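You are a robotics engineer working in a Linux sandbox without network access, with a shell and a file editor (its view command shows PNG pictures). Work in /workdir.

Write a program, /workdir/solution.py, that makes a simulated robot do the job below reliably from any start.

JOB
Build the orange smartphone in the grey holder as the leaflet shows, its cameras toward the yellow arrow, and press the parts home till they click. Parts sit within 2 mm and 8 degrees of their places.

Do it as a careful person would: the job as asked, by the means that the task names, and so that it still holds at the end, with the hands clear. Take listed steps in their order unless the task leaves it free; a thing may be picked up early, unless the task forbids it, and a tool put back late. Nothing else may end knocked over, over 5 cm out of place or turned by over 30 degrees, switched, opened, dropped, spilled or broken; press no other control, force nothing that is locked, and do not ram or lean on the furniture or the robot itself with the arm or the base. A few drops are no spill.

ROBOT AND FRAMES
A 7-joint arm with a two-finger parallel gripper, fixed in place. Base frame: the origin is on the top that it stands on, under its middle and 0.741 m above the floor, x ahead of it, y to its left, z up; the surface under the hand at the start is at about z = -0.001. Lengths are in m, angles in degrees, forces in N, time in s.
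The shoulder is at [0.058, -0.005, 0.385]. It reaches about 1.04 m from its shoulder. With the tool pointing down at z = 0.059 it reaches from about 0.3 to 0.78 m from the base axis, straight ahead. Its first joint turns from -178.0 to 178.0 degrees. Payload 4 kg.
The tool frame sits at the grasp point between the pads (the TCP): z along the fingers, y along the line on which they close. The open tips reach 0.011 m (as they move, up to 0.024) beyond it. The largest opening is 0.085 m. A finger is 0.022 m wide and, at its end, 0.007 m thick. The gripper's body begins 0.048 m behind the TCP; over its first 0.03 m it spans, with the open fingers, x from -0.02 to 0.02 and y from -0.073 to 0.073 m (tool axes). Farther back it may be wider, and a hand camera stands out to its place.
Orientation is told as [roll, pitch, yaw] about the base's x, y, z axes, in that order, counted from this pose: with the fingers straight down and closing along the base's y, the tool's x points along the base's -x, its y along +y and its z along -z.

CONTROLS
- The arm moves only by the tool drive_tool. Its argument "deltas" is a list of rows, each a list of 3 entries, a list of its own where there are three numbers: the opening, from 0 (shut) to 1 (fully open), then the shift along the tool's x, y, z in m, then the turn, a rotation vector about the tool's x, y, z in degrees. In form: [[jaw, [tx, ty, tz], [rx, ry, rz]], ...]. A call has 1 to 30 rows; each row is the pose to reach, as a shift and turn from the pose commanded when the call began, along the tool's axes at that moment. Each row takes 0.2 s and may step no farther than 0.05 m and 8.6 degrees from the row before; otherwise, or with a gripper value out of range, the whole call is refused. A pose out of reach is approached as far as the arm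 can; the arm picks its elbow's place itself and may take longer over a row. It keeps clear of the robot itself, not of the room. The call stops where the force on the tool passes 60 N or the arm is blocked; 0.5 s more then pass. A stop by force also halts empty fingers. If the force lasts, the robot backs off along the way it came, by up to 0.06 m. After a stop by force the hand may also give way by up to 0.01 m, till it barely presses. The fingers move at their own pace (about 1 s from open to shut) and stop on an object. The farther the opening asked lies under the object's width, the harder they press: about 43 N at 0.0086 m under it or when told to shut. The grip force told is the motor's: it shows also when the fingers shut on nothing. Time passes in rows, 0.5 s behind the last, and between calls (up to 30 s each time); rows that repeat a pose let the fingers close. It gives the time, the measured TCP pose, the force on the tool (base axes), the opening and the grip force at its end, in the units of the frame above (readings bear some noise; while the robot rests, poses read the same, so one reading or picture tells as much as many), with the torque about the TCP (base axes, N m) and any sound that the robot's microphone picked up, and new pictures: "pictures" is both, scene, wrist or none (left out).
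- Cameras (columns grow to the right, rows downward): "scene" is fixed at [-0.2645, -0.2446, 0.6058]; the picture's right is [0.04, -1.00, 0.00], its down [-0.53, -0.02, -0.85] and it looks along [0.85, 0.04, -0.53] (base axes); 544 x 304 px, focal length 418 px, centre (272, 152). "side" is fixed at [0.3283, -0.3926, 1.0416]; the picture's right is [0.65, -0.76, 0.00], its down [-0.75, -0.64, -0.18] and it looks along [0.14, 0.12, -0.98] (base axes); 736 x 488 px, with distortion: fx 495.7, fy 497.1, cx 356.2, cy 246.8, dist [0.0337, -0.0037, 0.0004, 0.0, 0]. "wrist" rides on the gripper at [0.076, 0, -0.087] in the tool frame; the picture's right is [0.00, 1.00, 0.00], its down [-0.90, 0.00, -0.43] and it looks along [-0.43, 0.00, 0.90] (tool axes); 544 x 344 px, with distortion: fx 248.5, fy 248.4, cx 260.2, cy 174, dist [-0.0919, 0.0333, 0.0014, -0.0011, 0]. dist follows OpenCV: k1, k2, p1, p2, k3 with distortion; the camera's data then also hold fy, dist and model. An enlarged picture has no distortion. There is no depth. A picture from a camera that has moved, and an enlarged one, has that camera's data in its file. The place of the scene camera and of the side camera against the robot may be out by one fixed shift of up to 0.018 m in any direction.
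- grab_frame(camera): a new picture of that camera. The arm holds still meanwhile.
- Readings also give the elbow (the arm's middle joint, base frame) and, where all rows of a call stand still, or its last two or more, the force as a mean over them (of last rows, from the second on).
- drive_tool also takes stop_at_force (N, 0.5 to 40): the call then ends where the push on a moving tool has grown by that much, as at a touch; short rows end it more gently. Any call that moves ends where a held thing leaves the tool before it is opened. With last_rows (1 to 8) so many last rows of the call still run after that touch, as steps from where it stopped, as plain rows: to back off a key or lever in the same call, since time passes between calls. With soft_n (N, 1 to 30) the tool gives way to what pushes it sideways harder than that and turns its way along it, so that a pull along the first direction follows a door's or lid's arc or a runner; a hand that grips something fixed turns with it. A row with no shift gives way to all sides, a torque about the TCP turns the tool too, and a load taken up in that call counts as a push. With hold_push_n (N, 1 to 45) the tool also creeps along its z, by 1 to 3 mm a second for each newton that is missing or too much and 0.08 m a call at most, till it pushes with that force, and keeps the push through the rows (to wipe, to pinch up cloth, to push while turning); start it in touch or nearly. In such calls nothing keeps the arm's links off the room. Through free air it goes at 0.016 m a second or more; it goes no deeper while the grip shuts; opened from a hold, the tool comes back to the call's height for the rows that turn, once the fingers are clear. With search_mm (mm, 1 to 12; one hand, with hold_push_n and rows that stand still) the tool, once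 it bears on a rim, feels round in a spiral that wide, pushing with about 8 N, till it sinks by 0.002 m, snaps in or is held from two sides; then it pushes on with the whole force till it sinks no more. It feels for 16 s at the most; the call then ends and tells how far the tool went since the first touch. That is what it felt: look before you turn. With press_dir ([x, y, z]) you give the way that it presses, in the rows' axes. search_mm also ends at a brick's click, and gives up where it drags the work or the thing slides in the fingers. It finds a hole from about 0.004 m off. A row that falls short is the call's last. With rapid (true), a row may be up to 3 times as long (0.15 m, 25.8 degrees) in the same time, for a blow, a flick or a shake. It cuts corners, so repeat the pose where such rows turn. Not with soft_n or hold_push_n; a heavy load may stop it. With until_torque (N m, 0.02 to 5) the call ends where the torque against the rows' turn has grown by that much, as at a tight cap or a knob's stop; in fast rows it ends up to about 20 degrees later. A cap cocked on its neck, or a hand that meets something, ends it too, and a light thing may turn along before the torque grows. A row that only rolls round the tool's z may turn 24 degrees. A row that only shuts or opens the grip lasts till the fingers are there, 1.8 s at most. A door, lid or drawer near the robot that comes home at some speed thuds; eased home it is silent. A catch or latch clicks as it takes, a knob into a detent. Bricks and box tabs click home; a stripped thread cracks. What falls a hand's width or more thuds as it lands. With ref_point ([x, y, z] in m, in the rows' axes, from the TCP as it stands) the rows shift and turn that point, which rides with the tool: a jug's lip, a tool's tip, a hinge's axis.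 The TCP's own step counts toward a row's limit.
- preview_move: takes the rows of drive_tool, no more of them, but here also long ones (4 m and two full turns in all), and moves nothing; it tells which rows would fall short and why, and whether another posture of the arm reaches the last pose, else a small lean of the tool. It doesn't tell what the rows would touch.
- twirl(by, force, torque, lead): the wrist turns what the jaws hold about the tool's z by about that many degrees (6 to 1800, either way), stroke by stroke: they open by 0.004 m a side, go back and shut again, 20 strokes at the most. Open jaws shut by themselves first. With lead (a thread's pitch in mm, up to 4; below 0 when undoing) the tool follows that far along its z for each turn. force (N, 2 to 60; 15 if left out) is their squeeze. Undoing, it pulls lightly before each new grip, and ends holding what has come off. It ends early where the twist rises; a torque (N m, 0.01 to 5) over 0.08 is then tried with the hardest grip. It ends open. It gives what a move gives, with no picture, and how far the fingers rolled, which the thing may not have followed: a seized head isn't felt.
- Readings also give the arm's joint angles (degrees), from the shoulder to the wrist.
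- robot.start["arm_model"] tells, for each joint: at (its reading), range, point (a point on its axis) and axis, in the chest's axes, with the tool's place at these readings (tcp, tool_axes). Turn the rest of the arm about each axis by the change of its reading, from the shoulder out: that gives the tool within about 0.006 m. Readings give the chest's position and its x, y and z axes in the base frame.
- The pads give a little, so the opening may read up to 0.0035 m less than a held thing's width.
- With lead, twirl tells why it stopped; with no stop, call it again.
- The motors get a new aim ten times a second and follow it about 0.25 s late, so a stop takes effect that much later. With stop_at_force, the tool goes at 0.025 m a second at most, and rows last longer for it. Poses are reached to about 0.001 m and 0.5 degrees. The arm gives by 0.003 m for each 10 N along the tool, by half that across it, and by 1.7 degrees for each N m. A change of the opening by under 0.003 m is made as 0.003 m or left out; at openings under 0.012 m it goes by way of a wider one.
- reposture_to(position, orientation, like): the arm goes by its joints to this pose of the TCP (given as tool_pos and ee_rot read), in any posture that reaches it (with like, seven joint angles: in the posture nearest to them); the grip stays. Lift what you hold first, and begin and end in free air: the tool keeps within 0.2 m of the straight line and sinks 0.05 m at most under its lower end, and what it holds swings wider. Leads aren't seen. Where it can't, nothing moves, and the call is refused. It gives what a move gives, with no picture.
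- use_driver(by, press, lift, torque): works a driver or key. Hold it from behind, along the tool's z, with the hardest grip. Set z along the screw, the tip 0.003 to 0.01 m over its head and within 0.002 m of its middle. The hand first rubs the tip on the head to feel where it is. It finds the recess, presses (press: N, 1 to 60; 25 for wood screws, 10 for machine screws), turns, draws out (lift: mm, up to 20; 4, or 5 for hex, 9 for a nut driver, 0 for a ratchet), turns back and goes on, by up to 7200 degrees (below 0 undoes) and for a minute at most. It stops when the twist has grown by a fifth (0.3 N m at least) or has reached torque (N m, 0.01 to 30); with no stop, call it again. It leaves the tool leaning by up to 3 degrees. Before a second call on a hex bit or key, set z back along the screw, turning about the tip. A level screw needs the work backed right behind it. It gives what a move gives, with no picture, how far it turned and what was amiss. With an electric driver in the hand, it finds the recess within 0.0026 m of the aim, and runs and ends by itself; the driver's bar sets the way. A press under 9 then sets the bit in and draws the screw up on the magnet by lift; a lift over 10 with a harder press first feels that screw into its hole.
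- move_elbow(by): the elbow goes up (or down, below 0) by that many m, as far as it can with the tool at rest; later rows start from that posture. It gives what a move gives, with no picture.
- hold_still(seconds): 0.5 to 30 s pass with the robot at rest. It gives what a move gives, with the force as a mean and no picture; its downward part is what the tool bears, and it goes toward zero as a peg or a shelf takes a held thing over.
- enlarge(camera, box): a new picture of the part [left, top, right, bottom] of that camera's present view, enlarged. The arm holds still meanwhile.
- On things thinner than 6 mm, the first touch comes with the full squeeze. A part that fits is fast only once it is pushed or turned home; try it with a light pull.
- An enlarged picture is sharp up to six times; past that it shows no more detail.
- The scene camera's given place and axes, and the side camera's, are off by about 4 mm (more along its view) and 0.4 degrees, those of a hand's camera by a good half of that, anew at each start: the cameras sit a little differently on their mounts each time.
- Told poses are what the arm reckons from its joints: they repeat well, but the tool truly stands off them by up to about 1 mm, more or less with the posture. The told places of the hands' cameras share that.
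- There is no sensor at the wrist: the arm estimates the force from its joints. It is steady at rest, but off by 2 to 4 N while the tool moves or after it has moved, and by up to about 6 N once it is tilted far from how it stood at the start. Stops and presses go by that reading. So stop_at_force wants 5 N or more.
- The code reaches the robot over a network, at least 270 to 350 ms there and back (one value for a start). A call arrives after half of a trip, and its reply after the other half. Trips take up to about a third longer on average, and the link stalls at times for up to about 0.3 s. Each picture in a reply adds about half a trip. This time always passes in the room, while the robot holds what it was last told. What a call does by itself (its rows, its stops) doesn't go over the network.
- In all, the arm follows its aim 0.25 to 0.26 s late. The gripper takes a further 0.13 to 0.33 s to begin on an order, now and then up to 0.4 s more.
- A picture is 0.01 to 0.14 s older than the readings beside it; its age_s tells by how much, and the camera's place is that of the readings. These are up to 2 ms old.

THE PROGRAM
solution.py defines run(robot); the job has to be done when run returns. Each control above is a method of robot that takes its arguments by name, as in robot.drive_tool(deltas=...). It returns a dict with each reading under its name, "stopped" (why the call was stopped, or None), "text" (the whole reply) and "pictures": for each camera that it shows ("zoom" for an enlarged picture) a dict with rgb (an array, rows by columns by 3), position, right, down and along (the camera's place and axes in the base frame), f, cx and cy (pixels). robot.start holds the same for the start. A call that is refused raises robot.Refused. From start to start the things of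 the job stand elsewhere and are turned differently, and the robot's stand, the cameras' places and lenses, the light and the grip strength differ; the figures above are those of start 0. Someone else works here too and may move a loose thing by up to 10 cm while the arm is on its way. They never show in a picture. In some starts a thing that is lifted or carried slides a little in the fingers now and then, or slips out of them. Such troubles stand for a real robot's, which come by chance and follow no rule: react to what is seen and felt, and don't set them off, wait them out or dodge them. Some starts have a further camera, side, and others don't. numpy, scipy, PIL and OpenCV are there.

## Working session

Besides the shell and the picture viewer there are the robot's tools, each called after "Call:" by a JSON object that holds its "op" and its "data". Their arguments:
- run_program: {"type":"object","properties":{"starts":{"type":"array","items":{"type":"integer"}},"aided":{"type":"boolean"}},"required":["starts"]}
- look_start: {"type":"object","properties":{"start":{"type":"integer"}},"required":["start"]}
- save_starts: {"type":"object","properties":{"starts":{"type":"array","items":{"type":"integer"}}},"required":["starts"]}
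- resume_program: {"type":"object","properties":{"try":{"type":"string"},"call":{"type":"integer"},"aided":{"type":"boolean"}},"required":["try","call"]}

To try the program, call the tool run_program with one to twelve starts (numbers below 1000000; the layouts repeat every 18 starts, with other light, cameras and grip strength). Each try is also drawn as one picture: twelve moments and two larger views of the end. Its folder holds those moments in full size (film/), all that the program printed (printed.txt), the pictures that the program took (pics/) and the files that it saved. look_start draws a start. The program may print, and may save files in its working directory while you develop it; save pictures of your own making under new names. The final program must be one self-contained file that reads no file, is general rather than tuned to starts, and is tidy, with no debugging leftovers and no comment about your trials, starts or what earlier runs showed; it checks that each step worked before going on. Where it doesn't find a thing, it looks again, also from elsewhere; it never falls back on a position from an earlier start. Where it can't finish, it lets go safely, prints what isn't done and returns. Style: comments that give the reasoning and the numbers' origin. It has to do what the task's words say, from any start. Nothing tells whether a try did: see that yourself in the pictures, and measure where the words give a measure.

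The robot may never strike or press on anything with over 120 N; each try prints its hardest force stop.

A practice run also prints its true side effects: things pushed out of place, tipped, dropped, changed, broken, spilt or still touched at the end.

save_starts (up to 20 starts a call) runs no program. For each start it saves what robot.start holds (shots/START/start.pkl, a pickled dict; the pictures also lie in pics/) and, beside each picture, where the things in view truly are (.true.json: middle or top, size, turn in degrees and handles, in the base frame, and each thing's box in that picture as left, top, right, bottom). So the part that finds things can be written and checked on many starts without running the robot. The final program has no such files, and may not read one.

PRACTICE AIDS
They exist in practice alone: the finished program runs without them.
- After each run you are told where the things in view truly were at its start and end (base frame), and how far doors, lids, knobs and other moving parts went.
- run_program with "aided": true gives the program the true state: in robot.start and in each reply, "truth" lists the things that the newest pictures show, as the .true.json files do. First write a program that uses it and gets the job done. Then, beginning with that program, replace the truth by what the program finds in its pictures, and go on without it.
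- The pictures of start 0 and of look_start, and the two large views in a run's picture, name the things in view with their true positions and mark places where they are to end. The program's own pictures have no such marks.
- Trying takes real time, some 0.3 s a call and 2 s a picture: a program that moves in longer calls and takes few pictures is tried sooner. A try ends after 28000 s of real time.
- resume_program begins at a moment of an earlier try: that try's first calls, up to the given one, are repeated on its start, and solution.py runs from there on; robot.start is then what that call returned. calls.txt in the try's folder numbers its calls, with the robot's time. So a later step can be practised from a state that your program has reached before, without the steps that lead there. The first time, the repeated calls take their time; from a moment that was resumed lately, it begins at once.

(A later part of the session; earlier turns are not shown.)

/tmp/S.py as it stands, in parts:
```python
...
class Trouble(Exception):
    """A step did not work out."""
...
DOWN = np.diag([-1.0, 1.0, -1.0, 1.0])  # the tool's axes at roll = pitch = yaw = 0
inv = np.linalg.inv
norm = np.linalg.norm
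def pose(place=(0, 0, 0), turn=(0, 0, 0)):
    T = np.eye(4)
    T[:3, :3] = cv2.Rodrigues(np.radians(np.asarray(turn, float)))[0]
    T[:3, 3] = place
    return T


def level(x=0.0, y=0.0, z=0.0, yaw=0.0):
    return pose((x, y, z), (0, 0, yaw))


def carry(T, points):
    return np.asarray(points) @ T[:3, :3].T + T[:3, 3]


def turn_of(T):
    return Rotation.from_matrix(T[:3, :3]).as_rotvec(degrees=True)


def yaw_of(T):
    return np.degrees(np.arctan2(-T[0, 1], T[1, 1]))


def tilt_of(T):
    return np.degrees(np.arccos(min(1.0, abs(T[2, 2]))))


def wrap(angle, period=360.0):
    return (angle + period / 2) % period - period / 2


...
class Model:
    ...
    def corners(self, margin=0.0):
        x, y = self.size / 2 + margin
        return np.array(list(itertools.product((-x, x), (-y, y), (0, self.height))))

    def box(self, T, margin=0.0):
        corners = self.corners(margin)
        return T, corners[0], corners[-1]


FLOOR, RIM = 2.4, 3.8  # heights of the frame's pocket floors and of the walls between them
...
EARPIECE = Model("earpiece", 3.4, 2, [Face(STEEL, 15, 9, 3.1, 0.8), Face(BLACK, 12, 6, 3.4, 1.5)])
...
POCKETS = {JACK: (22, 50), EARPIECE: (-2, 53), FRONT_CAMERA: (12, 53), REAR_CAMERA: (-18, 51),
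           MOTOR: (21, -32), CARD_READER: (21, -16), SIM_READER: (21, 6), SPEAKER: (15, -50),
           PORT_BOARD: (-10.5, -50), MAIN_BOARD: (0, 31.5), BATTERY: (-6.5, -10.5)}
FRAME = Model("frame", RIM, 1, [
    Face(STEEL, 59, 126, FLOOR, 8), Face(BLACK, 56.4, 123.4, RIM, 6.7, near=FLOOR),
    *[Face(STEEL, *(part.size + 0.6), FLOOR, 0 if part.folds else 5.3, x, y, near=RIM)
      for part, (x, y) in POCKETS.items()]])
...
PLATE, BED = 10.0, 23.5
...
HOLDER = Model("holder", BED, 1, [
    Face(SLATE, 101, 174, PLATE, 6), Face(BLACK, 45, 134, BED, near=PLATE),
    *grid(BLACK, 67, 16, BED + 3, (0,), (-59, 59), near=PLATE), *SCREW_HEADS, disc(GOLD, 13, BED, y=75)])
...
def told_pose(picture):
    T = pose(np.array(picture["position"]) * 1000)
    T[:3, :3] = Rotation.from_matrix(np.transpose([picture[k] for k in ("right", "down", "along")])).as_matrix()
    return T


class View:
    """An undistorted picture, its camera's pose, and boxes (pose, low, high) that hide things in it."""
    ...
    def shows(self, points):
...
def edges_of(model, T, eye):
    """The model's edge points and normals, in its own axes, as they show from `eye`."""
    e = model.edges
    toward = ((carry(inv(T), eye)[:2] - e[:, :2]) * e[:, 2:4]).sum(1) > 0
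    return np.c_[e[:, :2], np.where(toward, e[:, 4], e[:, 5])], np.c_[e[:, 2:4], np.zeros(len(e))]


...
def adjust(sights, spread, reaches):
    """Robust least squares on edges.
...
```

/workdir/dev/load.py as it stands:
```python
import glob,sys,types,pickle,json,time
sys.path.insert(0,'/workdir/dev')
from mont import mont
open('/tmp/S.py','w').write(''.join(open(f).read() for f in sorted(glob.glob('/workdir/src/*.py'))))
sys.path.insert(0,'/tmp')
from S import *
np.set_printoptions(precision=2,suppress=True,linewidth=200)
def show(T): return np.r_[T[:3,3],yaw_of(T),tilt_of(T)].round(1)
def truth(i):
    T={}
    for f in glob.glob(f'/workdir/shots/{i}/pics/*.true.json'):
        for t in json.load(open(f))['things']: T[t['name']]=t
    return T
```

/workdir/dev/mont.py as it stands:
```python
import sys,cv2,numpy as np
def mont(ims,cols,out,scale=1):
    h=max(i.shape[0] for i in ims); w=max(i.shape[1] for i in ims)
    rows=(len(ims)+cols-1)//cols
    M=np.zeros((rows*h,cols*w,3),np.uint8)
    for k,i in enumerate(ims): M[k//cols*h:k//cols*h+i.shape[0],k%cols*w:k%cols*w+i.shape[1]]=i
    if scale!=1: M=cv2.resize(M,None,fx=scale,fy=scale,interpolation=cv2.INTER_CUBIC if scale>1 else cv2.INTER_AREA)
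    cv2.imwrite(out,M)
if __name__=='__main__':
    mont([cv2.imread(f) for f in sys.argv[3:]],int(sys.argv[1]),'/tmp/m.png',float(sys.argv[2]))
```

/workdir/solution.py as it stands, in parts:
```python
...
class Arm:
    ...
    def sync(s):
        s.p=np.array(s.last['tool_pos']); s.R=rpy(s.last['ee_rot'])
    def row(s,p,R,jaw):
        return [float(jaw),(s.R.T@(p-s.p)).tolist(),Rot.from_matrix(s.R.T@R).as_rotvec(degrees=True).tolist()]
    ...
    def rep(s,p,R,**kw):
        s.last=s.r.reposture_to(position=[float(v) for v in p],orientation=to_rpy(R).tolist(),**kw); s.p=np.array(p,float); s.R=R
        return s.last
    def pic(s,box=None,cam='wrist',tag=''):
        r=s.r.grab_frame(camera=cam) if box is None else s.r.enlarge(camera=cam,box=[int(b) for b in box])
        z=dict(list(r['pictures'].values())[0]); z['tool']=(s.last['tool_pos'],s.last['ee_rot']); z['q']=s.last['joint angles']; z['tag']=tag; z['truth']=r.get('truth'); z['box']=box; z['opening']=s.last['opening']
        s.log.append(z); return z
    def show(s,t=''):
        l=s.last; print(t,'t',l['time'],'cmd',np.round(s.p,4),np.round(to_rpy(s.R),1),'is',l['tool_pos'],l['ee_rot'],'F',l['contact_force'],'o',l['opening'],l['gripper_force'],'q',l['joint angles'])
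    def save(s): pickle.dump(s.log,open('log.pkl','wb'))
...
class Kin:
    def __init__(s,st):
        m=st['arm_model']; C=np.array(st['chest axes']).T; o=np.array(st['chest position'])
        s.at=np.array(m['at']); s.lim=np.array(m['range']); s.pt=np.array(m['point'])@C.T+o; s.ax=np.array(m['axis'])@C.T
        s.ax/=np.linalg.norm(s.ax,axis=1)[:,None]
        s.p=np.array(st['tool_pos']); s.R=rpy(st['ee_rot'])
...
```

```bash
cd /workdir && cat > src/4_arm.py <<'E'

# ------------------------------------------------------------------- the arm

OPEN, PAD = 85.0, 11.0  # the widest opening, and half a finger's width
GIVE = 2.3  # N for each mm that the hand is sent on past a touch


def fingertip(opening):
    """How far the tips reach beyond the TCP; they swing on links 57.5 mm long."""
    return np.sqrt(57.5 ** 2 - (opening / 2 - 5.5) ** 2) - 33.4


def line(A, B, step=40.0, turn=8.0):
    """Poses from A (left out) to B, one for each row."""
    shift, turning = B[:3, 3] - A[:3, 3], turn_of(inv(A) @ B)
    n = int(max(norm(shift) / step, norm(turning) / turn)) + 1
    return [pose(shift * k / n) @ A @ pose(turn=turning * k / n) for k in range(1, n + 1)]


def raised(T, by):
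    return level(z=by) @ T


class Arm:
    """Moves the tool and takes pictures with the wrist camera."""

    def __init__(self, robot):
        self.robot, self.jaw, self.clicks = robot, OPEN, 0
        start = robot.start
        self.read(start)
        self.lens = start["pictures"]["wrist"]
        self.mount = inv(self.T) @ told_pose(self.lens)
        joints = (np.array(start["arm_model"]["point"]) @ start["chest axes"] + start["chest position"]) * 1000
        self.shoulder = np.append(joints[0, :2], joints[1, 2])
        upper, fore, self.hand = norm(np.diff([joints[1], joints[3], joints[5], self.T[:3, 3]], axis=0), axis=1)
        # The wrist's distance from the shoulder with the elbow almost folded, and almost straight.
        bends = np.radians([start["arm_model"]["range"][3][1] - 1, 16])
        self.spans = np.sqrt(upper ** 2 + fore ** 2 + 2 * upper * fore * np.cos(bends))

    def read(self, reply):
        self.T = pose(np.array(reply["tool_pos"]) * 1000)
        self.T[:3, :3] = Rotation.from_euler("xyz", reply["ee_rot"], degrees=True).as_matrix() @ DOWN[:3, :3]
        self.opening, self.stopped = reply["opening"] * 1000, reply["stopped"]
        self.joints, self.force = np.array(reply["joint angles"]), np.array(reply["contact_force"])
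        self.clicks += "click" in reply["text"]

    def wrist(self, T):
        return carry(T, (0, 0, -self.hand)) - self.shoulder

    def heading(self, T):
        """The yaw at which the last joint is in the middle of its range (the camera faces outward)."""
        x, y, _ = self.wrist(T)
        return np.degrees(np.arctan2(y, x)) + 180

    def twist(self, T):
        return wrap(yaw_of(T) - self.heading(T))

    def leeway(self, T):
        """How far a pose is within reach."""
        span = norm(self.wrist(T))
        return min(span - self.spans[0], self.spans[1] - span)

    def within_reach(self, T):
        wrist = self.wrist(T)
        radius = np.clip(norm(wrist[:2]), *np.sqrt(np.maximum(self.spans ** 2 - wrist[2] ** 2, 0)))
        return level(*wrist[:2] * (radius / norm(wrist[:2]) - 1)) @ T

    def upright(self, x, y, z, twist=0.0):
        return level(x, y, z, self.heading(level(x, y) @ DOWN) + twist) @ DOWN

    def drive(self, poses, **options):
        """Rows count from the measured pose, so that a call that fell short does not mislead the next."""
        steps = [inv(self.T) @ T for T in poses]
        rows = [[self.jaw / OPEN, (S[:3, 3] / 1000).tolist(), turn_of(S).tolist()] for S in steps]
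        self.read(self.robot.drive_tool(deltas=rows, **options))
        if self.stopped and not options:
            raise Trouble(f"the arm stopped: {self.stopped}")

    def is_at(self, T, slack):
        miss = inv(self.T) @ T
        return norm(miss[:3, 3]) < slack and norm(turn_of(miss)) < slack / 2

    def follow(self, poses):
        """Drives along a path through free air; returns whether the arm kept to it."""
        for k in range(0, len(poses), 28):
            self.drive(line(self.T, poses[k], 48, 8.5) + poses[k + 1:k + 28])
            if not self.is_at(poses[k:k + 28][-1], 12):
                return False
        return True

    def move(self, T, step=40.0):
        for _ in range(3):
            self.follow(line(self.T, T, step))
            if self.is_at(T, 2.5):
                return
        raise Trouble("the arm does not get to its aim")

    def rise(self, by):
        self.drive(line(self.T, raised(self.T, by), 10))

    def grip(self, opening):
        self.jaw = float(np.clip(opening, 0, OPEN))
        self.drive([self.T])

    def travel(self, goal, height):
        """Goes up, across at `height` and down to the goal, turning the way that the last joint allows."""
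        A, B = (self.within_reach(raised(T, max(height - T[2, 3], 0))) for T in (self.T, goal))
        twist = self.joints[6] + wrap(self.twist(A) - self.joints[6])
        turning = self.heading(B) - self.heading(A) + self.twist(B) - twist
        leans = [turn_of(T @ DOWN @ level(yaw=-yaw_of(T))) for T in (A, B)]
        n = int(max(norm(B[:3, 3] - A[:3, 3]) / 30, (abs(turning) + norm(leans[1] - leans[0])) / 8)) + 1
        across = [self.within_reach(pose(A[:3, 3] * (1 - t) + B[:3, 3] * t, leans[0] * (1 - t) + leans[1] * t)
                                    @ level(yaw=yaw_of(A) + turning * t) @ DOWN) for t in np.linspace(0, 1, n + 1)]
        path = [T for ends in zip([self.T, A] + across, [A] + across) for T in line(*ends, turn=8.4)]
        # The elbow drifts sideways over many moves; it is put back up before it comes near anything.
        if not self.follow(path) or abs(self.joints[2]) > 40 or abs(self.joints[4]) > 110:
            self.reposture(self.within_reach(raised(B, 50)))
        if not self.is_at(goal, 2.5):
            self.move(goal)

    def reposture(self, T):
        if self.T[2, 3] < T[2, 3] - 5:
            self.follow(line(self.T, self.within_reach(raised(self.T, T[2, 3] - self.T[2, 3]))))
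        angles = Rotation.from_matrix((T @ DOWN)[:3, :3]).as_euler("xyz", degrees=True)
        self.read(self.robot.reposture_to(position=(T[:3, 3] / 1000).tolist(), orientation=angles.tolist(),
                                          like=[self.heading(T) - 180, 45, 0, 95, 0, 40, self.twist(T)]))
        if self.stopped:
            raise Trouble(f"the arm stopped: {self.stopped}")

    def settle(self, goal, shift, turn):
        """Gets within `shift` (level) and `turn` of a pose.

        The arm ignores steps under a millimetre and lands a little differently after each
        larger one, so it steps aside and back until the reading is good.
        """
        for k in range(14):
            move, turning = goal[:3, 3] - self.T[:3, 3], turn_of(goal @ inv(self.T))
            far, askew = norm(move[:2]) > shift * (1 + k / 12), norm(turning) > turn * (1 + k / 12)
            if not (far or askew):
                return
            # Small misses are mostly chance, and are not passed on to the aim in full.
            move *= np.array([1, 1, 0]) * far * (1 if k == 0 or norm(move[:2]) > 1.2 else 0.5)
            turning *= askew * (1 if k == 0 or norm(turning) > 1 else 0.5)
            there = pose(self.T[:3, 3] + move, turning) @ pose(-self.T[:3, 3]) @ self.T
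            aside = level(*self.T[:2, 0] * 3 * far) @ there @ level(yaw=2 * askew)
            self.drive([aside, aside] + line(aside, there))

    def touch(self, depth, force=6.0):
        """Sinks slowly until something bears; returns whether it did."""
        self.drive(line(self.T, raised(self.T, -depth), max(1.0, depth / 29)), stop_at_force=force)
        return bool(self.stopped)

    def fingers(self):
        """Boxes round the pads, their backs and their links."""
        half, tip, boxes = self.opening / 2, fingertip(self.opening), []
        for T in (self.T, self.T @ level(yaw=180)):
            boxes += [(T, np.array([-12, half - 0.2, tip - 40]), np.array([12, half + 8, tip + 0.5])),
                      (T, np.array([-9, half + 6, tip - 40]), np.array([9, half + 17, tip - 4])),
                      (T, np.array([-20, half - 6, -80]), np.array([20, half + 50, tip - 38]))]
        return boxes

    def look(self, points=None):
        """A picture of the given points, as large as it gets, or of the whole view."""
        camera, size = self.T @ self.mount, np.array(self.lens["rgb"].shape[1::-1])
        low, high = np.zeros(2), size
        if points is not None:
            q = carry(inv(camera), points)
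            pixels = (self.lens["cx"], self.lens["cy"]) + self.lens["f"] * q[:, :2] / np.maximum(q[:, 2:], 1)
            low, high = np.clip([pixels.min(0), pixels.max(0)], 0, size)
        extent = size * max(((high - low) / size).max(), 1 / 6)
        corner = np.clip((low + high - extent) / 2, 0, size - extent)
        reply = self.robot.enlarge(camera="wrist", box=[int(v) for v in (*corner, *(corner + extent))])
        return View(reply["pictures"]["zoom"], camera, self.fingers())

E
cat > dev/wrap.py <<'E'

# ---- DEV WRAPPER
import pickle, sys, time, traceback, os
np.set_printoptions(precision=2, suppress=True, linewidth=200)
_log = open('log.txt', 'w', buffering=1); _N = [0]; TRUTH = {}
def show(T): return str(np.r_[T[:3, 3], yaw_of(T), tilt_of(T)].round(2).tolist())
def dbg(*a): print('   #', *a, file=_log)
class _Robot:
    def __init__(s, r):
        s._r = r; s.start = r.start; s.Refused = r.Refused
        for t in r.start.get('truth') or []: TRUTH[t['name']] = t
    def __getattr__(s, n):
        def call(**k):
            _N[0] += 1
            who = '<'.join(f.name for f in traceback.extract_stack()[::-1][1:5])
            try: r = getattr(s._r, n)(**k)
            except s.Refused as e: print(_N[0], n, who, 'REFUSED', e, file=_log); raise
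            for t in r.get('truth') or []: TRUTH[t['name']] = t
            o = {a: b for a, b in k.items() if a not in ('deltas', 'camera', 'position', 'orientation', 'like')}
            if 'tool_pos' in r:
                extra = {a: b for a, b in r.items() if a not in s.start and a not in ('truth', 'pictures') and 'mean' not in a}
                print(_N[0], who, len(k.get('deltas', [])), o or '', 't', r['time'], (np.array(r['tool_pos']) * 1000).round(1).tolist(), r['ee_rot'], 'F', r['contact_force'], 'o', round(r['opening'] * 1000, 1), r['gripper_force'],
                      np.round(r['joint angles']).astype(int).tolist() if 'travel' in who else '', r['stopped'] or '', extra or '', file=_log)
            else: print(_N[0], who, o, file=_log)
            return r
        return call
os.makedirs('v', exist_ok=True)
_look = Arm.look
def _look2(s, *a, **k):
    v = _look(s, *a, **k); v.n = _N[0]; v.tool = s.T
    d = dict(v.__dict__); d['rgb'] = np.clip(v.rgb + .5, 0, 255).astype(np.uint8); pickle.dump(d, open(f'v/{v.n}.pkl', 'wb'))
    return v
Arm.look = _look2
def draw(v, model, T):
    if not hasattr(v, 'im'): v.im = np.ascontiguousarray(np.clip(v.rgb[..., ::-1], 0, 255).astype(np.uint8))
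    P = carry(T, edges_of(model, T, v.T[:3, 3])[0])
    for p in v.pixels(P)[v.shows(P)]: cv2.circle(v.im, tuple(int(round(x * 16)) for x in p), 10, (0, 255, 255), -1, cv2.LINE_AA, 4)
    cv2.putText(v.im, str(getattr(v, 'n', 0)), (4, 18), 0, .6, (255, 0, 255), 2); cv2.imwrite(f'v/{getattr(v, "n", 0)}.jpg', v.im)
_fit = fit
def fit(model, views, T, *a, **k):
    R, share = _fit(model, views, T, *a, **k)
    who = traceback.extract_stack()[-2].name
    if who != 'spot':
        dbg('fit', who, model.name, [getattr(v, 'n', 0) for v in views], show(R), 'd', (inv(T) @ R)[:3, 3], turn_of(inv(T) @ R), 'share %.2f' % share)
        for v in views: draw(v, model, R)
    return R, share
_spot = spot
def spot(view, model, *a, **k):
    t = time.process_time(); S = _spot(view, model, *a, **k)
    if S and S[0].score > .25: dbg('spot', model.name, getattr(view, 'n', 0), [(round(float(s.score), 2), show(s.T)) for s in S[:2]], '%.1fs' % (time.process_time() - t)); draw(view, model, S[0].T)
    return S
_run = run
def run(robot):
    t = time.time()
    global print
    _print = print
    def print(*a, **k):
        _print(*a, **k)
        if 'file' not in k: _print('>>>', *a, file=_log)
    try: _run(_Robot(robot))
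    except BaseException: print(traceback.format_exc()[-900:])
    print('calls', _N[0], 'real %.0f cpu %.0f' % (time.time() - t, time.process_time()))
import builtins; print = builtins.print
E
cat > dev/build.sh <<'E'
#!/bin/bash
# build.sh final | dev [extra.py]
cd /workdir
if [ "$1" = final ]; then cat src/*.py > solution.py; else cat src/*.py $2 dev/wrap.py > solution.py; fi
python3 -m py_compile solution.py && wc -l solution.py
E
chmod +x dev/build.sh
cat > dev/x1.py <<'E'

import json,glob
def saved_truth(i):
    T={}
    for f in glob.glob(f'/workdir/shots/{i}/pics/*.true.json'):
        for t in json.load(open(f))['things']: T[t['name']]=level(t['centre'][0]*1000,t['centre'][1]*1000,t['foot_top_z'][0]*1000,t['yaw'])
    return T
def grip_pose(model,yaw,depth,lean=0,offset=0):
    w=model.size[1 if yaw%180==0 else 0]; s=np.sin(np.radians(abs(lean)))
    xc=np.sign(lean)*(PAD-min(PAD,depth/max(s,1e-6)/2))*np.cos(np.radians(lean))
    top=RIM if model is FRAME else model.faces[0].z+.3
    return level(yaw=yaw)@pose((offset-xc,0,top-depth+PAD*s),(0,lean,0))@DOWN@level(z=-fingertip(w)),w
def calibrate(arm,T):
    views,tools,m0=[],[],arm.mount
    for twist,h,back in ((0,70,35),(-50,70,35),(-120,50,50),(60,110,10),(130,50,50)):
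        arm.travel(arm.within_reach(arm.upright(*T[:2,3],T[2,3]+h,twist)@level(-back)),90)
        v=arm.look(carry(T,FRAME.corners(8))); views.append(v); tools.append(arm.T)
        if len(views)==1: T=spot(v,FRAME,T,15,10,(3,3,5,1,1,5))[0].T; continue
        def sights(x):
            for view,tool in zip(views,tools): view.T=tool@arm.mount@pose(x[:3],x[3:6])
            return [(view,FRAME,T@pose(x[6:9]+s,x[9:12])) for view,s in zip(views,x[12:].reshape(-1,3))]
        x,sh=adjust(sights,[2,2,4,.3,.3,.3,4,4,4,.3,.3,2]+[.15]*3*len(views),(12,8,5,3,2))
        arm.mount=arm.mount@pose(x[:3],x[3:6]); T=T@pose(x[6:9],x[9:12])
        dbg('cal',(inv(m0)@arm.mount)[:3,3],turn_of(inv(m0)@arm.mount),show(T),np.array(sh),x[12:])
    for v in views: draw(v,FRAME,T)
    arm.jaw=0; arm.travel(arm.upright(*carry(T,(-6,-8,FLOOR+fingertip(0)+10))),60); arm.touch(24)
    dz=arm.T[2,3]-fingertip(0)-FLOOR-T[2,3]; dbg('dz',dz); arm.mount=level(z=-dz)@arm.mount; arm.rise(30)
    return raised(T,dz)
def pick(arm,model,T,G,w):
    arm.jaw=min(w+16,OPEN)
    arm.travel(raised(T@G,25)@level(-50),85)
    v1=arm.look(carry(T,model.corners(10))); T1=spot(v1,model,T,10,15)[0].T; T1=level(*T1[:2,3],T[2,3],yaw_of(T1))
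    arm.move(raised(T1@G,25)); arm.move(raised(T1@G,6))
    v2=arm.look(carry(T1,model.corners(3)))
    fit(model,[v1],T1,(2,2,3,.1,.1,3)); fit(model,[v2],T1,(2,2,3,.1,.1,3))
    T2,_=fit(model,[v2,v1],T1,(2,2,.4,.1,.1,3))
    arm.settle(T2@G,.4,.4); arm.rise((T2@G)[2,3]-arm.T[2,3]); H=inv(arm.T)@T2; dbg('off',(H@G)[:3,3],turn_of(H@G))
    arm.grip(w+3); arm.grip(w-4); arm.rise(25)
    v=arm.look(carry(arm.T@H,model.corners(3))); fit(model,[v],arm.T@H,(2,2,2,3,3,3))
    return inv(arm.T)@fit(model,[v],arm.T@H,(1,1,.2,.5,.5,2))[0]
def place(arm,model,H,w,base,B,seat,boxes):
    arm.travel(raised(B@seat@inv(H),15)@level(-45),85)
    near=lambda: carry(B@seat,model.corners(22))
    v=arm.look(near()); v.boxes+=[model.box(arm.T@H,1)]+[m.box(B@S,.6) for m,S in boxes]; B=fit(base,[v],B,(2,2,1,.1,.1,1),2)[0]
    arm.move(raised(B@seat@inv(H),15)); arm.move(raised(B@seat@inv(H),6))
    v2=arm.look(near()); H=inv(arm.T)@fit(model,[v2],arm.T@H,(1,1,.1,.5,.5,2))[0]
    v2.boxes+=[model.box(arm.T@H,1)]+[m.box(B@S,.6) for m,S in boxes]; B=fit(base,[v2,v],B,(1,1,1,.1,.1,1))[0]
    arm.settle(B@seat@inv(H),.15,.25); arm.touch(14)
    E=inv(B@seat)@arm.T@H; dbg('at touch',E[:3,3],turn_of(E))
    v=arm.look(carry(B@seat,model.corners(6))); fit(model,[v],arm.T@H,(1,1,.1,.5,.5,2))
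    return B
def run(robot):
    arm=Arm(robot); tr=saved_truth(7); F0=tr['small phone frame']
    arm.reposture(arm.upright(*F0[:2,3],300))
    F0=calibrate(arm,F0)
    Hd=level(590.8,-188.4,F0[2,3]-11,-44.44)
    G,w=grip_pose(FRAME,270,2.6); H=pick(arm,FRAME,F0,G,w)
    Hd=place(arm,FRAME,H,w,HOLDER,Hd,level(z=BED),[])
    B=arm.T@H; arm.grip(w+6); arm.rise(30)
    v=arm.look(carry(B,FRAME.corners(12))); B=fit(FRAME,[v],B,(1,1,1,1,1,1))[0]
    G,w=grip_pose(EARPIECE,180,1.5); H=pick(arm,EARPIECE,F0@level(-30,180),G,w)
    seat=level(*POCKETS[EARPIECE],FLOOR)
    B=place(arm,EARPIECE,H,w,FRAME,B,seat,[])
    pickle.dump((arm.mount,F0,Hd,B),open('/workdir/dev/state.pkl','wb'))
    arm.grip(w+6); arm.rise(12); v=arm.look(carry(B@seat,EARPIECE.corners(6))); fit(EARPIECE,[v],B@seat,(1,1,1,3,3,2))
    arm.grip(0); arm.touch(20); dbg('top',arm.T[2,3]-fingertip(0)-(B@seat)[2,3])
    for k in range(8): arm.drive([raised(arm.T,-2)])
    arm.rise(35); arm.grip(30); v=arm.look(carry(B@seat,EARPIECE.corners(6))); fit(EARPIECE,[v],B@seat,(1,1,1,3,3,2))
E
dev/build.sh dev dev/x1.py; python3 -c "
import sys; sys.path.insert(0,'dev')
from load import *
for k,t in truth(7).items(): print(k,t['centre'],t['yaw'])"
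```

```text
732 solution.py
small phone frame [0.394, -0.125, 0.005] -54.0
phone earpiece [0.522, 0.006, 0.005] -54.0
headphone jack [0.468, 0.078, 0.005] -54.0
sim reader [0.395, -0.033, 0.004] -54.0
memory card reader [0.368, 0.004, 0.004] -54.0
vibration motor [0.351, -0.066, 0.005] -54.0
phone loudspeaker [0.596, -0.332, 0.005] -55.0
rear camera [0.549, -0.032, 0.005] -54.0
front camera [0.494, 0.043, 0.005] -54.0
small main board [0.49, -0.053, 0.004] -54.0
large shield [0.448, 0.004, 0.004] -54.0
small shield [0.419, 0.044, 0.004] -54.0
charging port board [0.288, -0.065, 0.005] -54.0
small phone battery [0.539, -0.38, 0.005] -55.0
wide board bracket [0.453, -0.272, -0.006] -25.0
narrow antenna bracket [0.732, -0.263, 0.002] -55.0
```

Call:
{"op": "run_program", "data": {"starts": [7], "aided": true}}

```text
start 7: the program ran to its end; ended at 94 s after 59 calls; force stops 0; side effects: ph earpiece is still touched; picture: runs/009_start7/film.png
truly, at the start (base frame, m): small phone frame middle [0.394, -0.125, 0.005], turned -54.0 degrees; phone earpiece middle [0.522, 0.006, 0.005], turned -54.0 degrees; headphone jack middle [0.468, 0.078, 0.005], turned -54.0 degrees; sim reader middle [0.395, -0.033, 0.004], turned -54.0 degrees; memory card reader middle [0.368, 0.004, 0.004], turned -54.0 degrees; vibration motor middle [0.351, -0.066, 0.005], turned -54.0 degrees; phone loudspeaker middle [0.596, -0.332, 0.005], turned -55.0 degrees; rear camera middle [0.549, -0.032, 0.005], turned -54.0 degrees; front camera middle [0.494, 0.043, 0.005], turned -54.0 degrees; small main board middle [0.49, -0.053, 0.004], turned -54.0 degrees; large shield middle [0.448, 0.004, 0.004], turned -54.0 degrees; small shield middle [0.419, 0.044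, 0.004], turned -54.0 degrees; charging port board middle [0.288, -0.065, 0.005], turned -54.0 degrees; small phone battery middle [0.539, -0.38, 0.005], turned -55.0 degrees; wide board bracket middle [0.453, -0.272, -0.006], turned -25.0 degrees; narrow antenna bracket middle [0.732, -0.263, 0.002], turned -55.0 degrees
truly, at the end (base frame, m): small phone frame middle [0.591, -0.189, 0.018], turned -44.0 degrees; phone earpiece middle [0.528, 0.01, 0.0], turned -54.0 degrees; headphone jack middle [0.468, 0.078, 0.005], turned -54.0 degrees; sim reader middle [0.395, -0.033, 0.004], turned -54.0 degrees; memory card reader middle [0.368, 0.004, 0.004], turned -54.0 degrees; vibration motor middle [0.351, -0.066, 0.005], turned -54.0 degrees; phone loudspeaker middle [0.596, -0.332, 0.005], turned -55.0 degrees; rear camera middle [0.549, -0.032, 0.005], turned -54.0 degrees; front camera middle [0.494, 0.043, 0.005], turned -54.0 degrees; small main board middle [0.49, -0.053, 0.004], turned -54.0 degrees; large shield middle [0.448, 0.004, 0.004], turned -54.0 degrees; small shield middle [0.419, 0.044, 0.004], turned -54.0 degrees; charging port board middle [0.288, -0.065, 0.005], turned -54.0 degrees; small phone battery middle [0.539, -0.38, 0.005], turned -55.0 degrees; wide board bracket middle [0.453, -0.272, -0.006], turned -25.0 degrees; narrow antenna bracket middle [0.732, -0.263, 0.002], turned -55.0 degrees
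Traceback (most recent call last):
  File "solution.py", line 729, in run
    try: _run(_Robot(robot))
         ~~~~^^^^^^^^^^^^^^^
  File "solution.py", line 662, in run
    G,w=grip_pose(EARPIECE,180,1.5); H=pick(arm,EARPIECE,F0@level(-30,180),G,w)
                                       ~~~~^^^^^^^^^^^^^^^^^^^^^^^^^^^^^^^^^^^^
  File "solution.py", line 639, in pick
    arm.grip(w+3); arm.grip(w-4); arm.rise(25)
                   ~~~~~~~~^^^^^
  File "solution.py", line 530, in grip
    self.drive([self.T])
    ~~~~~~~~~~^^^^^^^^^^
  File "solution.py", line 504, in drive
    raise Trouble(f"the arm stopped: {self.stopped}")
<run_path>.Trouble: the arm stopped: stopped in row 1: the held thing left the tool; the commanded pose is now the measured one

calls 59 real 62 cpu 1
```

```bash
cd /workdir && cat > dev/l.sh <<'E'
#!/bin/bash
# l.sh [run] : log of the run, compact
r=$(ls -d /workdir/runs/${1}* | tail -1); sed -e 's/<run//g' -e 's/<<module>//' -e 's/, / /g' -e 's/  */ /g' -e 's/^\([0-9]*\) drive</\1 /' -e 's/; the commanded pose is now the measured one//' $r/log.txt
E
cat > dev/v.sh <<'E'
#!/bin/bash
# v.sh run cols scale n...
r=$(ls -d /workdir/runs/${1}* | tail -1); c=$2; s=$3; shift 3
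python3 - "$r" $c $s "$@" <<'P'
import sys,os,pickle,cv2,numpy as np
sys.path.insert(0,'/workdir/dev'); from mont import mont
r=sys.argv[1]; ims=[]
for n in sys.argv[4:]:
    f=f'{r}/v/{n}.jpg'
    if os.path.exists(f): ims.append(cv2.imread(f))
    else:
        im=np.ascontiguousarray(pickle.load(open(f'{r}/v/{n.strip("r")}.pkl','rb'))['rgb'][...,::-1]); cv2.putText(im,n,(4,18),0,.6,(255,0,255),2); ims.append(im)
mont(ims,int(sys.argv[2]),'/tmp/m.png',float(sys.argv[3]))
P
E
chmod +x dev/*.sh; dev/l.sh | grep -v 'look<' | cut -c1-210; ls runs/009*/v/*.jpg | xargs -n1 basename | tr '\n' ' '; dev/v.sh 009 4 0.8 $(ls runs/009*/v | grep jpg | sed 's/.jpg//' | sort -n | tail -12)
```

```text
1 follow<reposture 1 t 1.0 [541.7 -255.8 299.7] [0.0 0.0 0.0] F [1.6 -1.6 2.2] o 85.1 0.1 {"joints allow a turn about the tool's z of": [60.0 -360.0]}
2 reposture 0 t 8.4 [393.4 -125.0 299.9] [0.2 -0.1 159.5] F [0.8 -1.0 0.6] o 85.1 0.1 
3 follow<travel<calibrate 10 t 11.2 [362.3 -111.7 90.0] [-0.2 0.1 159.5] F [-0.2 -0.4 1.1] o 85.1 0.0 [-26 40 -7 130 25 11 -25] {"joints allow a turn about the tool's z of": [250.0 -250.0]}
4 follow<move<travel 1 t 12.2 [361.7 -112.2 72.8] [-0.1 0.1 159.5] F [0.9 1.0 1.2] o 85.1 0.0 [-24 43 -5 131 26 7 -25] {"joints allow a turn about the tool's z of": [250.0 -250.0]}
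 # spot frame 5 [(0.89 '[395.66 -124.43 5.98 -53.82 0.34]') (0.89 '[395.66 -124.43 5.98 -53.82 0.34]')] 0.1s
6 follow<travel<calibrate 9 t 15.3 [383.8 -92.3 90.2] [0.0 0.0 109.4] F [0.0 -1.4 -0.6] o 85.1 0.0 [-16 40 0 128 -1 12 -54] {"joints allow a turn about the tool's z of": [190.0 -300.0]}
7 follow<move<travel 1 t 16.4 [383.5 -91.4 75.8] [0.1 -0.2 110.0] F [1.0 0.0 0.7] o 85.1 0.1 [-16 42 0 128 -1 10 -53] {"joints allow a turn about the tool's z of": [190.0 -300.0]}
 # cal [-0.14 1.9 2.1 ] [0.33 0.12 0.06] [393.96 -124.03 4.62 -53.81 0.05] [0.93 0.9 ] [-0. 0.01 0.05 0. -0.02 -0.05]
9 follow<travel<calibrate 11 t 19.9 [432.7 -92.1 90.2] [-0.2 0.2 39.3] F [0.3 -2.7 0.3] o 85.1 0.0 [-2 43 16 119 -30 22 -98] {"joints allow a turn about the tool's z of": [110.0 -360.0]}
10 follow<move<travel 1 t 20.9 [432.3 -91.9 54.7] [0.2 0.0 39.9] F [0.4 -1.3 2.2] o 85.1 0.0 [-6 48 11 119 -32 16 -95] {"joints allow a turn about the tool's z of": [120.0 -360.0]}
 # cal [0.36 1.05 0.7 ] [ 0.27 -0.02 0.28] [394.73 -124.99 5.57 -54.05 0.08] [0.94 0.89 0.94] [-0.09 0.41 0.04 -0.14 -0.62 -0.04 0.23 0.21 0. ]
12 follow<travel<calibrate 25 t 27.2 [387.1 -131.4 114.9] [0.4 0.1 -140.5] F [1.2 0.4 1.6] o 85.1 0.0 [-41 40 -26 124 43 24 20] {"joints allow a turn about the tool's z of": [300.0 -180.0]}
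 # cal [0.54 1.03 0.59] [ 0.23 -0.05 0.29] [394.61 -124.96 5.54 -54.06 0.08] [0.94 0.91 0.94 0.94] [ 0.03 0.37 0.16 -0.11 -0.64 0.09 0.2 0.3 0.14 -0.13 -0.03 -0.4 ]
14 follow<travel<calibrate 11 t 30.6 [411.0 -172.2 89.6] [0.0 0.1 -70.3] F [1.1 -1.1 1.1] o 85.1 0.0 [-55 52 -42 116 61 37 80] {"joints allow a turn about the tool's z of": [360.0 -110.0]}
15 follow<reposture<travel 2 t 31.8 [411.0 -172.2 141.1] [0.1 0.0 -70.5] F [-0.2 -0.3 -0.2] o 85.1 0.2 [-58 47 -48 116 53 43 86] {"joints allow a turn about the tool's z of": [360.0 -100.0]}
16 reposture<travel<calibrate 0 t 34.4 [411.7 -171.8 140.0] [-0.1 0.2 -70.5] F [0.8 0.0 0.5] o 85.1 0.0 [-38 37 -17 116 21 30 116] 
17 follow<move<travel 3 t 35.8 [411.4 -172.9 55.2] [0.1 -0.1 -70.5] F [1.4 -0.6 0.8] o 85.1 0.1 [-33 48 -10 117 26 16 111] {"joints allow a turn about the tool's z of": [360.0 -100.0]}
 # cal [ 0.15 0.82 -0.5 ] [ 0.13 0.22 -0.37] [394.87 -125.32 6.57 -53.37 0.13] [0.94 0.91 0.93 0.91 0.85] [-0.1 0.59 0.13 -0.17 -0.72 0.03 -0.03 -0.06 0.05 -0.33 0.29 -0.32 0.64 -0.1 0.11]
19 follow<travel<calibrate 19 t 40.9 [384.8 -124.7 60.5] [0.2 0.1 158.8] F [1.5 -1.3 1.5] o 0.0 31.9 [-14 45 9 126 -36 10 35] {"joints allow a turn about the tool's z of": [250.0 -250.0]}
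20 follow<move<travel 1 t 41.9 [385.1 -125.6 42.6] [-0.2 -0.2 159.0] F [1.2 -0.7 1.5] o 0.0 31.9 [-17 48 6 126 -36 8 36] {"joints allow a turn about the tool's z of": [250.0 -250.0]}
21 touch<calibrate 25 {'stop_at_force': 6.0} t 46.4 [384.6 -126.1 29.2] [-0.2 -0.1 159.0] F [1.1 -1.2 1.7] o 0.0 33.5 stopped in row 18: the force on the tool changed by as much as was asked; the commanded pose
 # dz -3.605738454991726
22 rise<calibrate 4 t 47.9 [385.2 -125.8 58.8] [-0.2 -0.1 159.0] F [1.6 -0.6 0.1] o 0.0 31.9 {"joints allow a turn about the tool's z of": [250.0 -250.0]}
23 follow<travel<pick 10 t 50.7 [354.1 -155.3 85.4] [0.0 0.1 -143.2] F [1.1 -1.0 1.0] o 75.7 0.1 [-28 41 1 129 -4 11 69] {"joints allow a turn about the tool's z of": [310.0 -180.0]}
24 follow<move<travel 1 t 51.7 [354.4 -154.4 47.2] [-0.1 0.0 -143.4] F [0.8 -0.4 1.1] o 75.7 0.0 [-28 47 0 128 -4 4 68] {"joints allow a turn about the tool's z of": [320.0 -190.0]}
 # spot frame 25 [(0.87 '[395.01 -125.58 3.05 -53.38 0.09]') (0.87 '[395.01 -125.58 3.05 -53.38 0.09]')] 0.1s
26 follow<move<pick 2 t 53.3 [396.0 -125.7 48.5] [-0.1 -0.1 -143.4] F [-0.5 -1.4 1.4] o 75.7 0.2 {"joints allow a turn about the tool's z of": [300.0 -190.0]}
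27 follow<move<pick 1 t 54.3 [394.7 -126.3 28.5] [-0.1 0.0 -143.4] F [0.3 0.2 1.7] o 75.7 0.1 {"joints allow a turn about the tool's z of": [310.0 -190.0]}
 # fit pick frame [25] [395.01 -125.57 3.05 -53.38 0.03] d [-0. 0. 0.09] [ 0.01 -0.02 0. ] share 0.92
 # fit pick frame [28] [394.74 -126.07 2.35 -53.39 0.08] d [ 0.24 -0.51 -0.61] [-0.08 -0.02 -0. ] share 0.97
 # fit pick frame [28 25] [394.82 -125.99 2.53 -53.38 0.02] d [ 0.22 -0.4 -0.43] [ 0.02 -0.01 0. ] share 0.91
29 rise<pick 1 t 55.7 [395.2 -126.3 22.9] [-0.1 0.1 -143.4] F [1.3 0.1 0.9] o 75.7 0.1 {"joints allow a turn about the tool's z of": [310.0 -190.0]}
 # off [-0.13 -0.48 0.32] [-0.11 -0.08 -0.02]
30 grip<pick 1 t 57.1 [394.9 -126.2 22.9] [-0.1 0.1 -143.4] F [1.3 -0.2 0.8] o 62.3 0.1 {"joints allow a turn about the tool's z of": [310.0 -190.0]}
31 grip<pick 1 t 58.3 [394.9 -126.2 23.2] [-0.1 0.1 -143.4] F [1.5 -0.3 1.1] o 58.4 21.0 {"joints allow a turn about the tool's z of": [310.0 -190.0]}
32 rise<pick 3 t 59.6 [394.6 -126.3 48.5] [-0.1 0.1 -143.4] F [0.2 -0.1 -0.6] o 58.4 20.7 {"joints allow a turn about the tool's z of": [310.0 -190.0]}
 # fit pick frame [33] [394.77 -126.33 27.93 -53.1 0.16] d [ 0.59 0.24 -0.2 ] [-0.08 -0.13 0.28] share 0.95
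 # fit pick frame [33] [394.79 -126.3 27.99 -53.1 0.14] d [ 0.59 0.28 -0.14] [-0.03 -0.12 0.28] share 0.94
34 follow<travel<place 9 t 62.8 [558.4 -220.8 84.7] [-0.2 0.1 -135.1] F [0.0 0.1 0.5] o 58.4 19.8 [-23 54 3 85 -4 41 72] {"joints allow a turn about the tool's z of": [290.0 -150.0]}
35 follow<move<travel 1 t 63.8 [559.6 -220.2 51.1] [-0.2 0.1 -134.6] F [0.4 -0.8 -0.4] o 58.4 20.2 [-23 58 2 85 -4 38 72] {"joints allow a turn about the tool's z of": [290.0 -150.0]}
 # fit place holder [36] [591.76 -188.8 -5.81 -44.2 0.06] d [0.96 0.39 2.22] [-0.01 0.06 0.24] share 0.88
37 follow<move<place 2 t 65.5 [591.2 -189.0 52.5] [-0.2 0.1 -134.6] F [0.8 -0.8 0.7] o 58.4 20.8 {"joints allow a turn about the tool's z of": [280.0 -150.0]}
38 follow<move<place 1 t 66.5 [592.0 -188.7 44.7] [-0.3 0.1 -134.1] F [0.8 -0.8 0.2] o 58.4 19.8 {"joints allow a turn about the tool's z of": [280.0 -150.0]}
 # fit place frame [39] [592.1 -188.64 24.21 -43.8 0.16] d [-0.01 -0.04 0.02] [0.04 0.09 0. ] share 0.95
 # fit place holder [39 36] [591.16 -189.05 -5.39 -44.16 0.05] d [-0.25 -0.6 0.43] [ 0.02 -0.01 0.04] share 0.62
40 settle<place 3 t 68.3 [591.0 -189.4 44.7] [-0.3 0.0 -134.7] F [1.2 -0.4 -0.3] o 58.4 19.9 {"joints allow a turn about the tool's z of": [280.0 -150.0]}
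41 settle<place 3 t 69.7 [590.3 -188.4 44.7] [-0.3 -0.1 -134.6] F [2.5 -1.4 0.2] o 58.4 20.1 {"joints allow a turn about the tool's z of": [280.0 -150.0]}
42 settle<place 3 t 71.1 [591.0 -189.2 44.8] [-0.4 -0.1 -134.6] F [0.8 0.5 0.7] o 58.4 20.3 {"joints allow a turn about the tool's z of": [280.0 -150.0]}
43 touch<place 15 {'stop_at_force': 6.0} t 74.4 [591.5 -189.0 36.5] [-0.3 -0.1 -134.5] F [-0.5 -0.2 2.3] o 58.4 19.7 stopped in row 13: the force on the tool changed by as much as was asked; the commanded pose 
 # at touch [ 0.22 0.31 -2.11] [-0.18 0.11 -0.04]
 # fit place frame [44] [591.56 -188.98 15.96 -44.21 0.2] d [-0. 0.02 -0.05] [ 0.01 -0.05 -0.01] share 0.92
45 grip 1 t 76.2 [591.4 -189.0 36.4] [-0.3 0.0 -134.6] F [-0.2 -0.5 1.4] o 65.1 0.1 {"joints allow a turn about the tool's z of": [280.0 -150.0]}
46 rise 4 t 77.8 [590.8 -188.9 66.2] [-0.3 -0.1 -134.5] F [0.8 -0.6 1.1] o 65.1 0.0 {"joints allow a turn about the tool's z of": [280.0 -150.0]}
 # fit run frame [47] [591.03 -189.5 15.3 -44.2 0.45] d [-0.03 -0.77 -0.69] [-0.22 -0.17 0. ] share 0.93
48 follow<travel<pick 15 t 82.0 [492.0 45.8 84.6] [-0.2 0.0 126.4] F [0.8 -0.6 1.9] o 25.3 0.1 [24 48 26 110 -40 31 -23] {"joints allow a turn about the tool's z of": [180.0 -290.0]}
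49 follow<move<travel 1 t 82.9 [491.8 45.9 54.5] [-0.1 -0.1 126.6] F [-0.4 -0.8 1.7] o 25.3 0.0 [22 51 23 110 -42 27 -21] {"joints allow a turn about the tool's z of": [180.0 -290.0]}
 # spot earpiece 50 [(0.98 '[521.73 5.11 1.87 -53.51 0.13]') (0.98 '[521.73 5.11 1.87 -53.5 0.13]')] 0.1s
51 follow<move<pick 2 t 84.7 [521.3 6.0 53.8] [-0.2 -0.2 126.6] F [0.1 -0.3 0.4] o 25.3 0.0 {"joints allow a turn about the tool's z of": [180.0 -280.0]}
52 follow<move<pick 1 t 85.6 [521.2 4.1 34.5] [0.6 0.1 126.6] F [0.3 -1.5 1.4] o 25.3 0.1 {"joints allow a turn about the tool's z of": [180.0 -280.0]}
 # fit pick earpiece [50] [521.71 5.13 1.68 -53.49 0.01] d [-0.03 -0. -1.41] [-0. 0.01 0.02] share 1.00
 # fit pick earpiece [53] [521.01 5.33 1.82 -53.36 0.01] d [-0.6 -0.45 -1.26] [0. 0.01 0.15] share 1.00
 # fit pick earpiece [53 50] [521.14 5.15 2.15 -53.44 0.06] d [-0.38 -0.45 -0.93] [ 0. -0.06 0.07] share 1.00
54 settle<pick 3 t 87.5 [521.8 6.0 35.1] [-0.2 -0.1 126.6] F [0.3 0.1 1.2] o 25.3 0.1 {"joints allow a turn about the tool's z of": [180.0 -290.0]}
55 settle<pick 3 t 88.8 [521.8 5.8 35.2] [-0.2 -0.1 126.5] F [1.2 -0.7 1.2] o 25.3 0.0 {"joints allow a turn about the tool's z of": [180.0 -290.0]}
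56 settle<pick 3 t 90.2 [521.1 5.3 35.0] [-0.2 -0.1 126.5] F [1.4 0.1 0.2] o 25.3 0.1 {"joints allow a turn about the tool's z of": [180.0 -290.0]}
57 rise<pick 1 t 91.2 [520.9 5.2 28.8] [-0.2 -0.1 126.5] F [-0.1 -0.1 1.4] o 25.3 0.0 {"joints allow a turn about the tool's z of": [180.0 -290.0]}
 # off [ 0.15 -0.16 0.66] [-0.2 0.16 -0.06]
58 grip<pick 1 t 92.5 [521.4 5.3 28.1] [-0.2 -0.1 126.5] F [0.2 0.0 1.3] o 12.0 0.0 {"joints allow a turn about the tool's z of": [180.0 -290.0]}
59 grip<pick 1 t 94.2 [520.4 5.0 27.3] [-0.2 -0.1 126.5] F [1.2 -0.4 1.7] o 0.0 7.4 stopped in row 1: the held thing left the tool {"joints allow a turn about the tool's z of": [180.0 -290.0] 'stopped in row 1'
>>> Traceback (most recent call last):
 File "solution.py" line 729 in run
 try: _run(_Robot(robot))
 ~~~~^^^^^^^^^^^^^^^
 File "solution.py" line 662 in run
 G,w=grip_pose(EARPIECE,180,1.5); H=pick(arm,EARPIECE,F0@level(-30,180),G,w)
 ~~~~^^^^^^^^^^^^^^^^^^^^^^^^^^^^^^^^^^^^
 File "solution.py" line 639 in pick
 arm.grip(w+3); arm.grip(w-4); arm.rise(25)
 ~~~~~~~~^^^^^
 File "solution.py" line 530 in grip
 self.drive([self.T])
 ~~~~~~~~~~^^^^^^^^^^
 File "solution.py" line 504 in drive
 raise Trouble(f"the arm stopped: {self.stopped}")
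_path>.Trouble: the arm stopped: stopped in row 1: the held thing left the tool

>>> calls 59 real 62 cpu 1
11.jpg 13.jpg 18.jpg 25.jpg 28.jpg 33.jpg 36.jpg 39.jpg 44.jpg 47.jpg 5.jpg 50.jpg 53.jpg 8.jpg 
```

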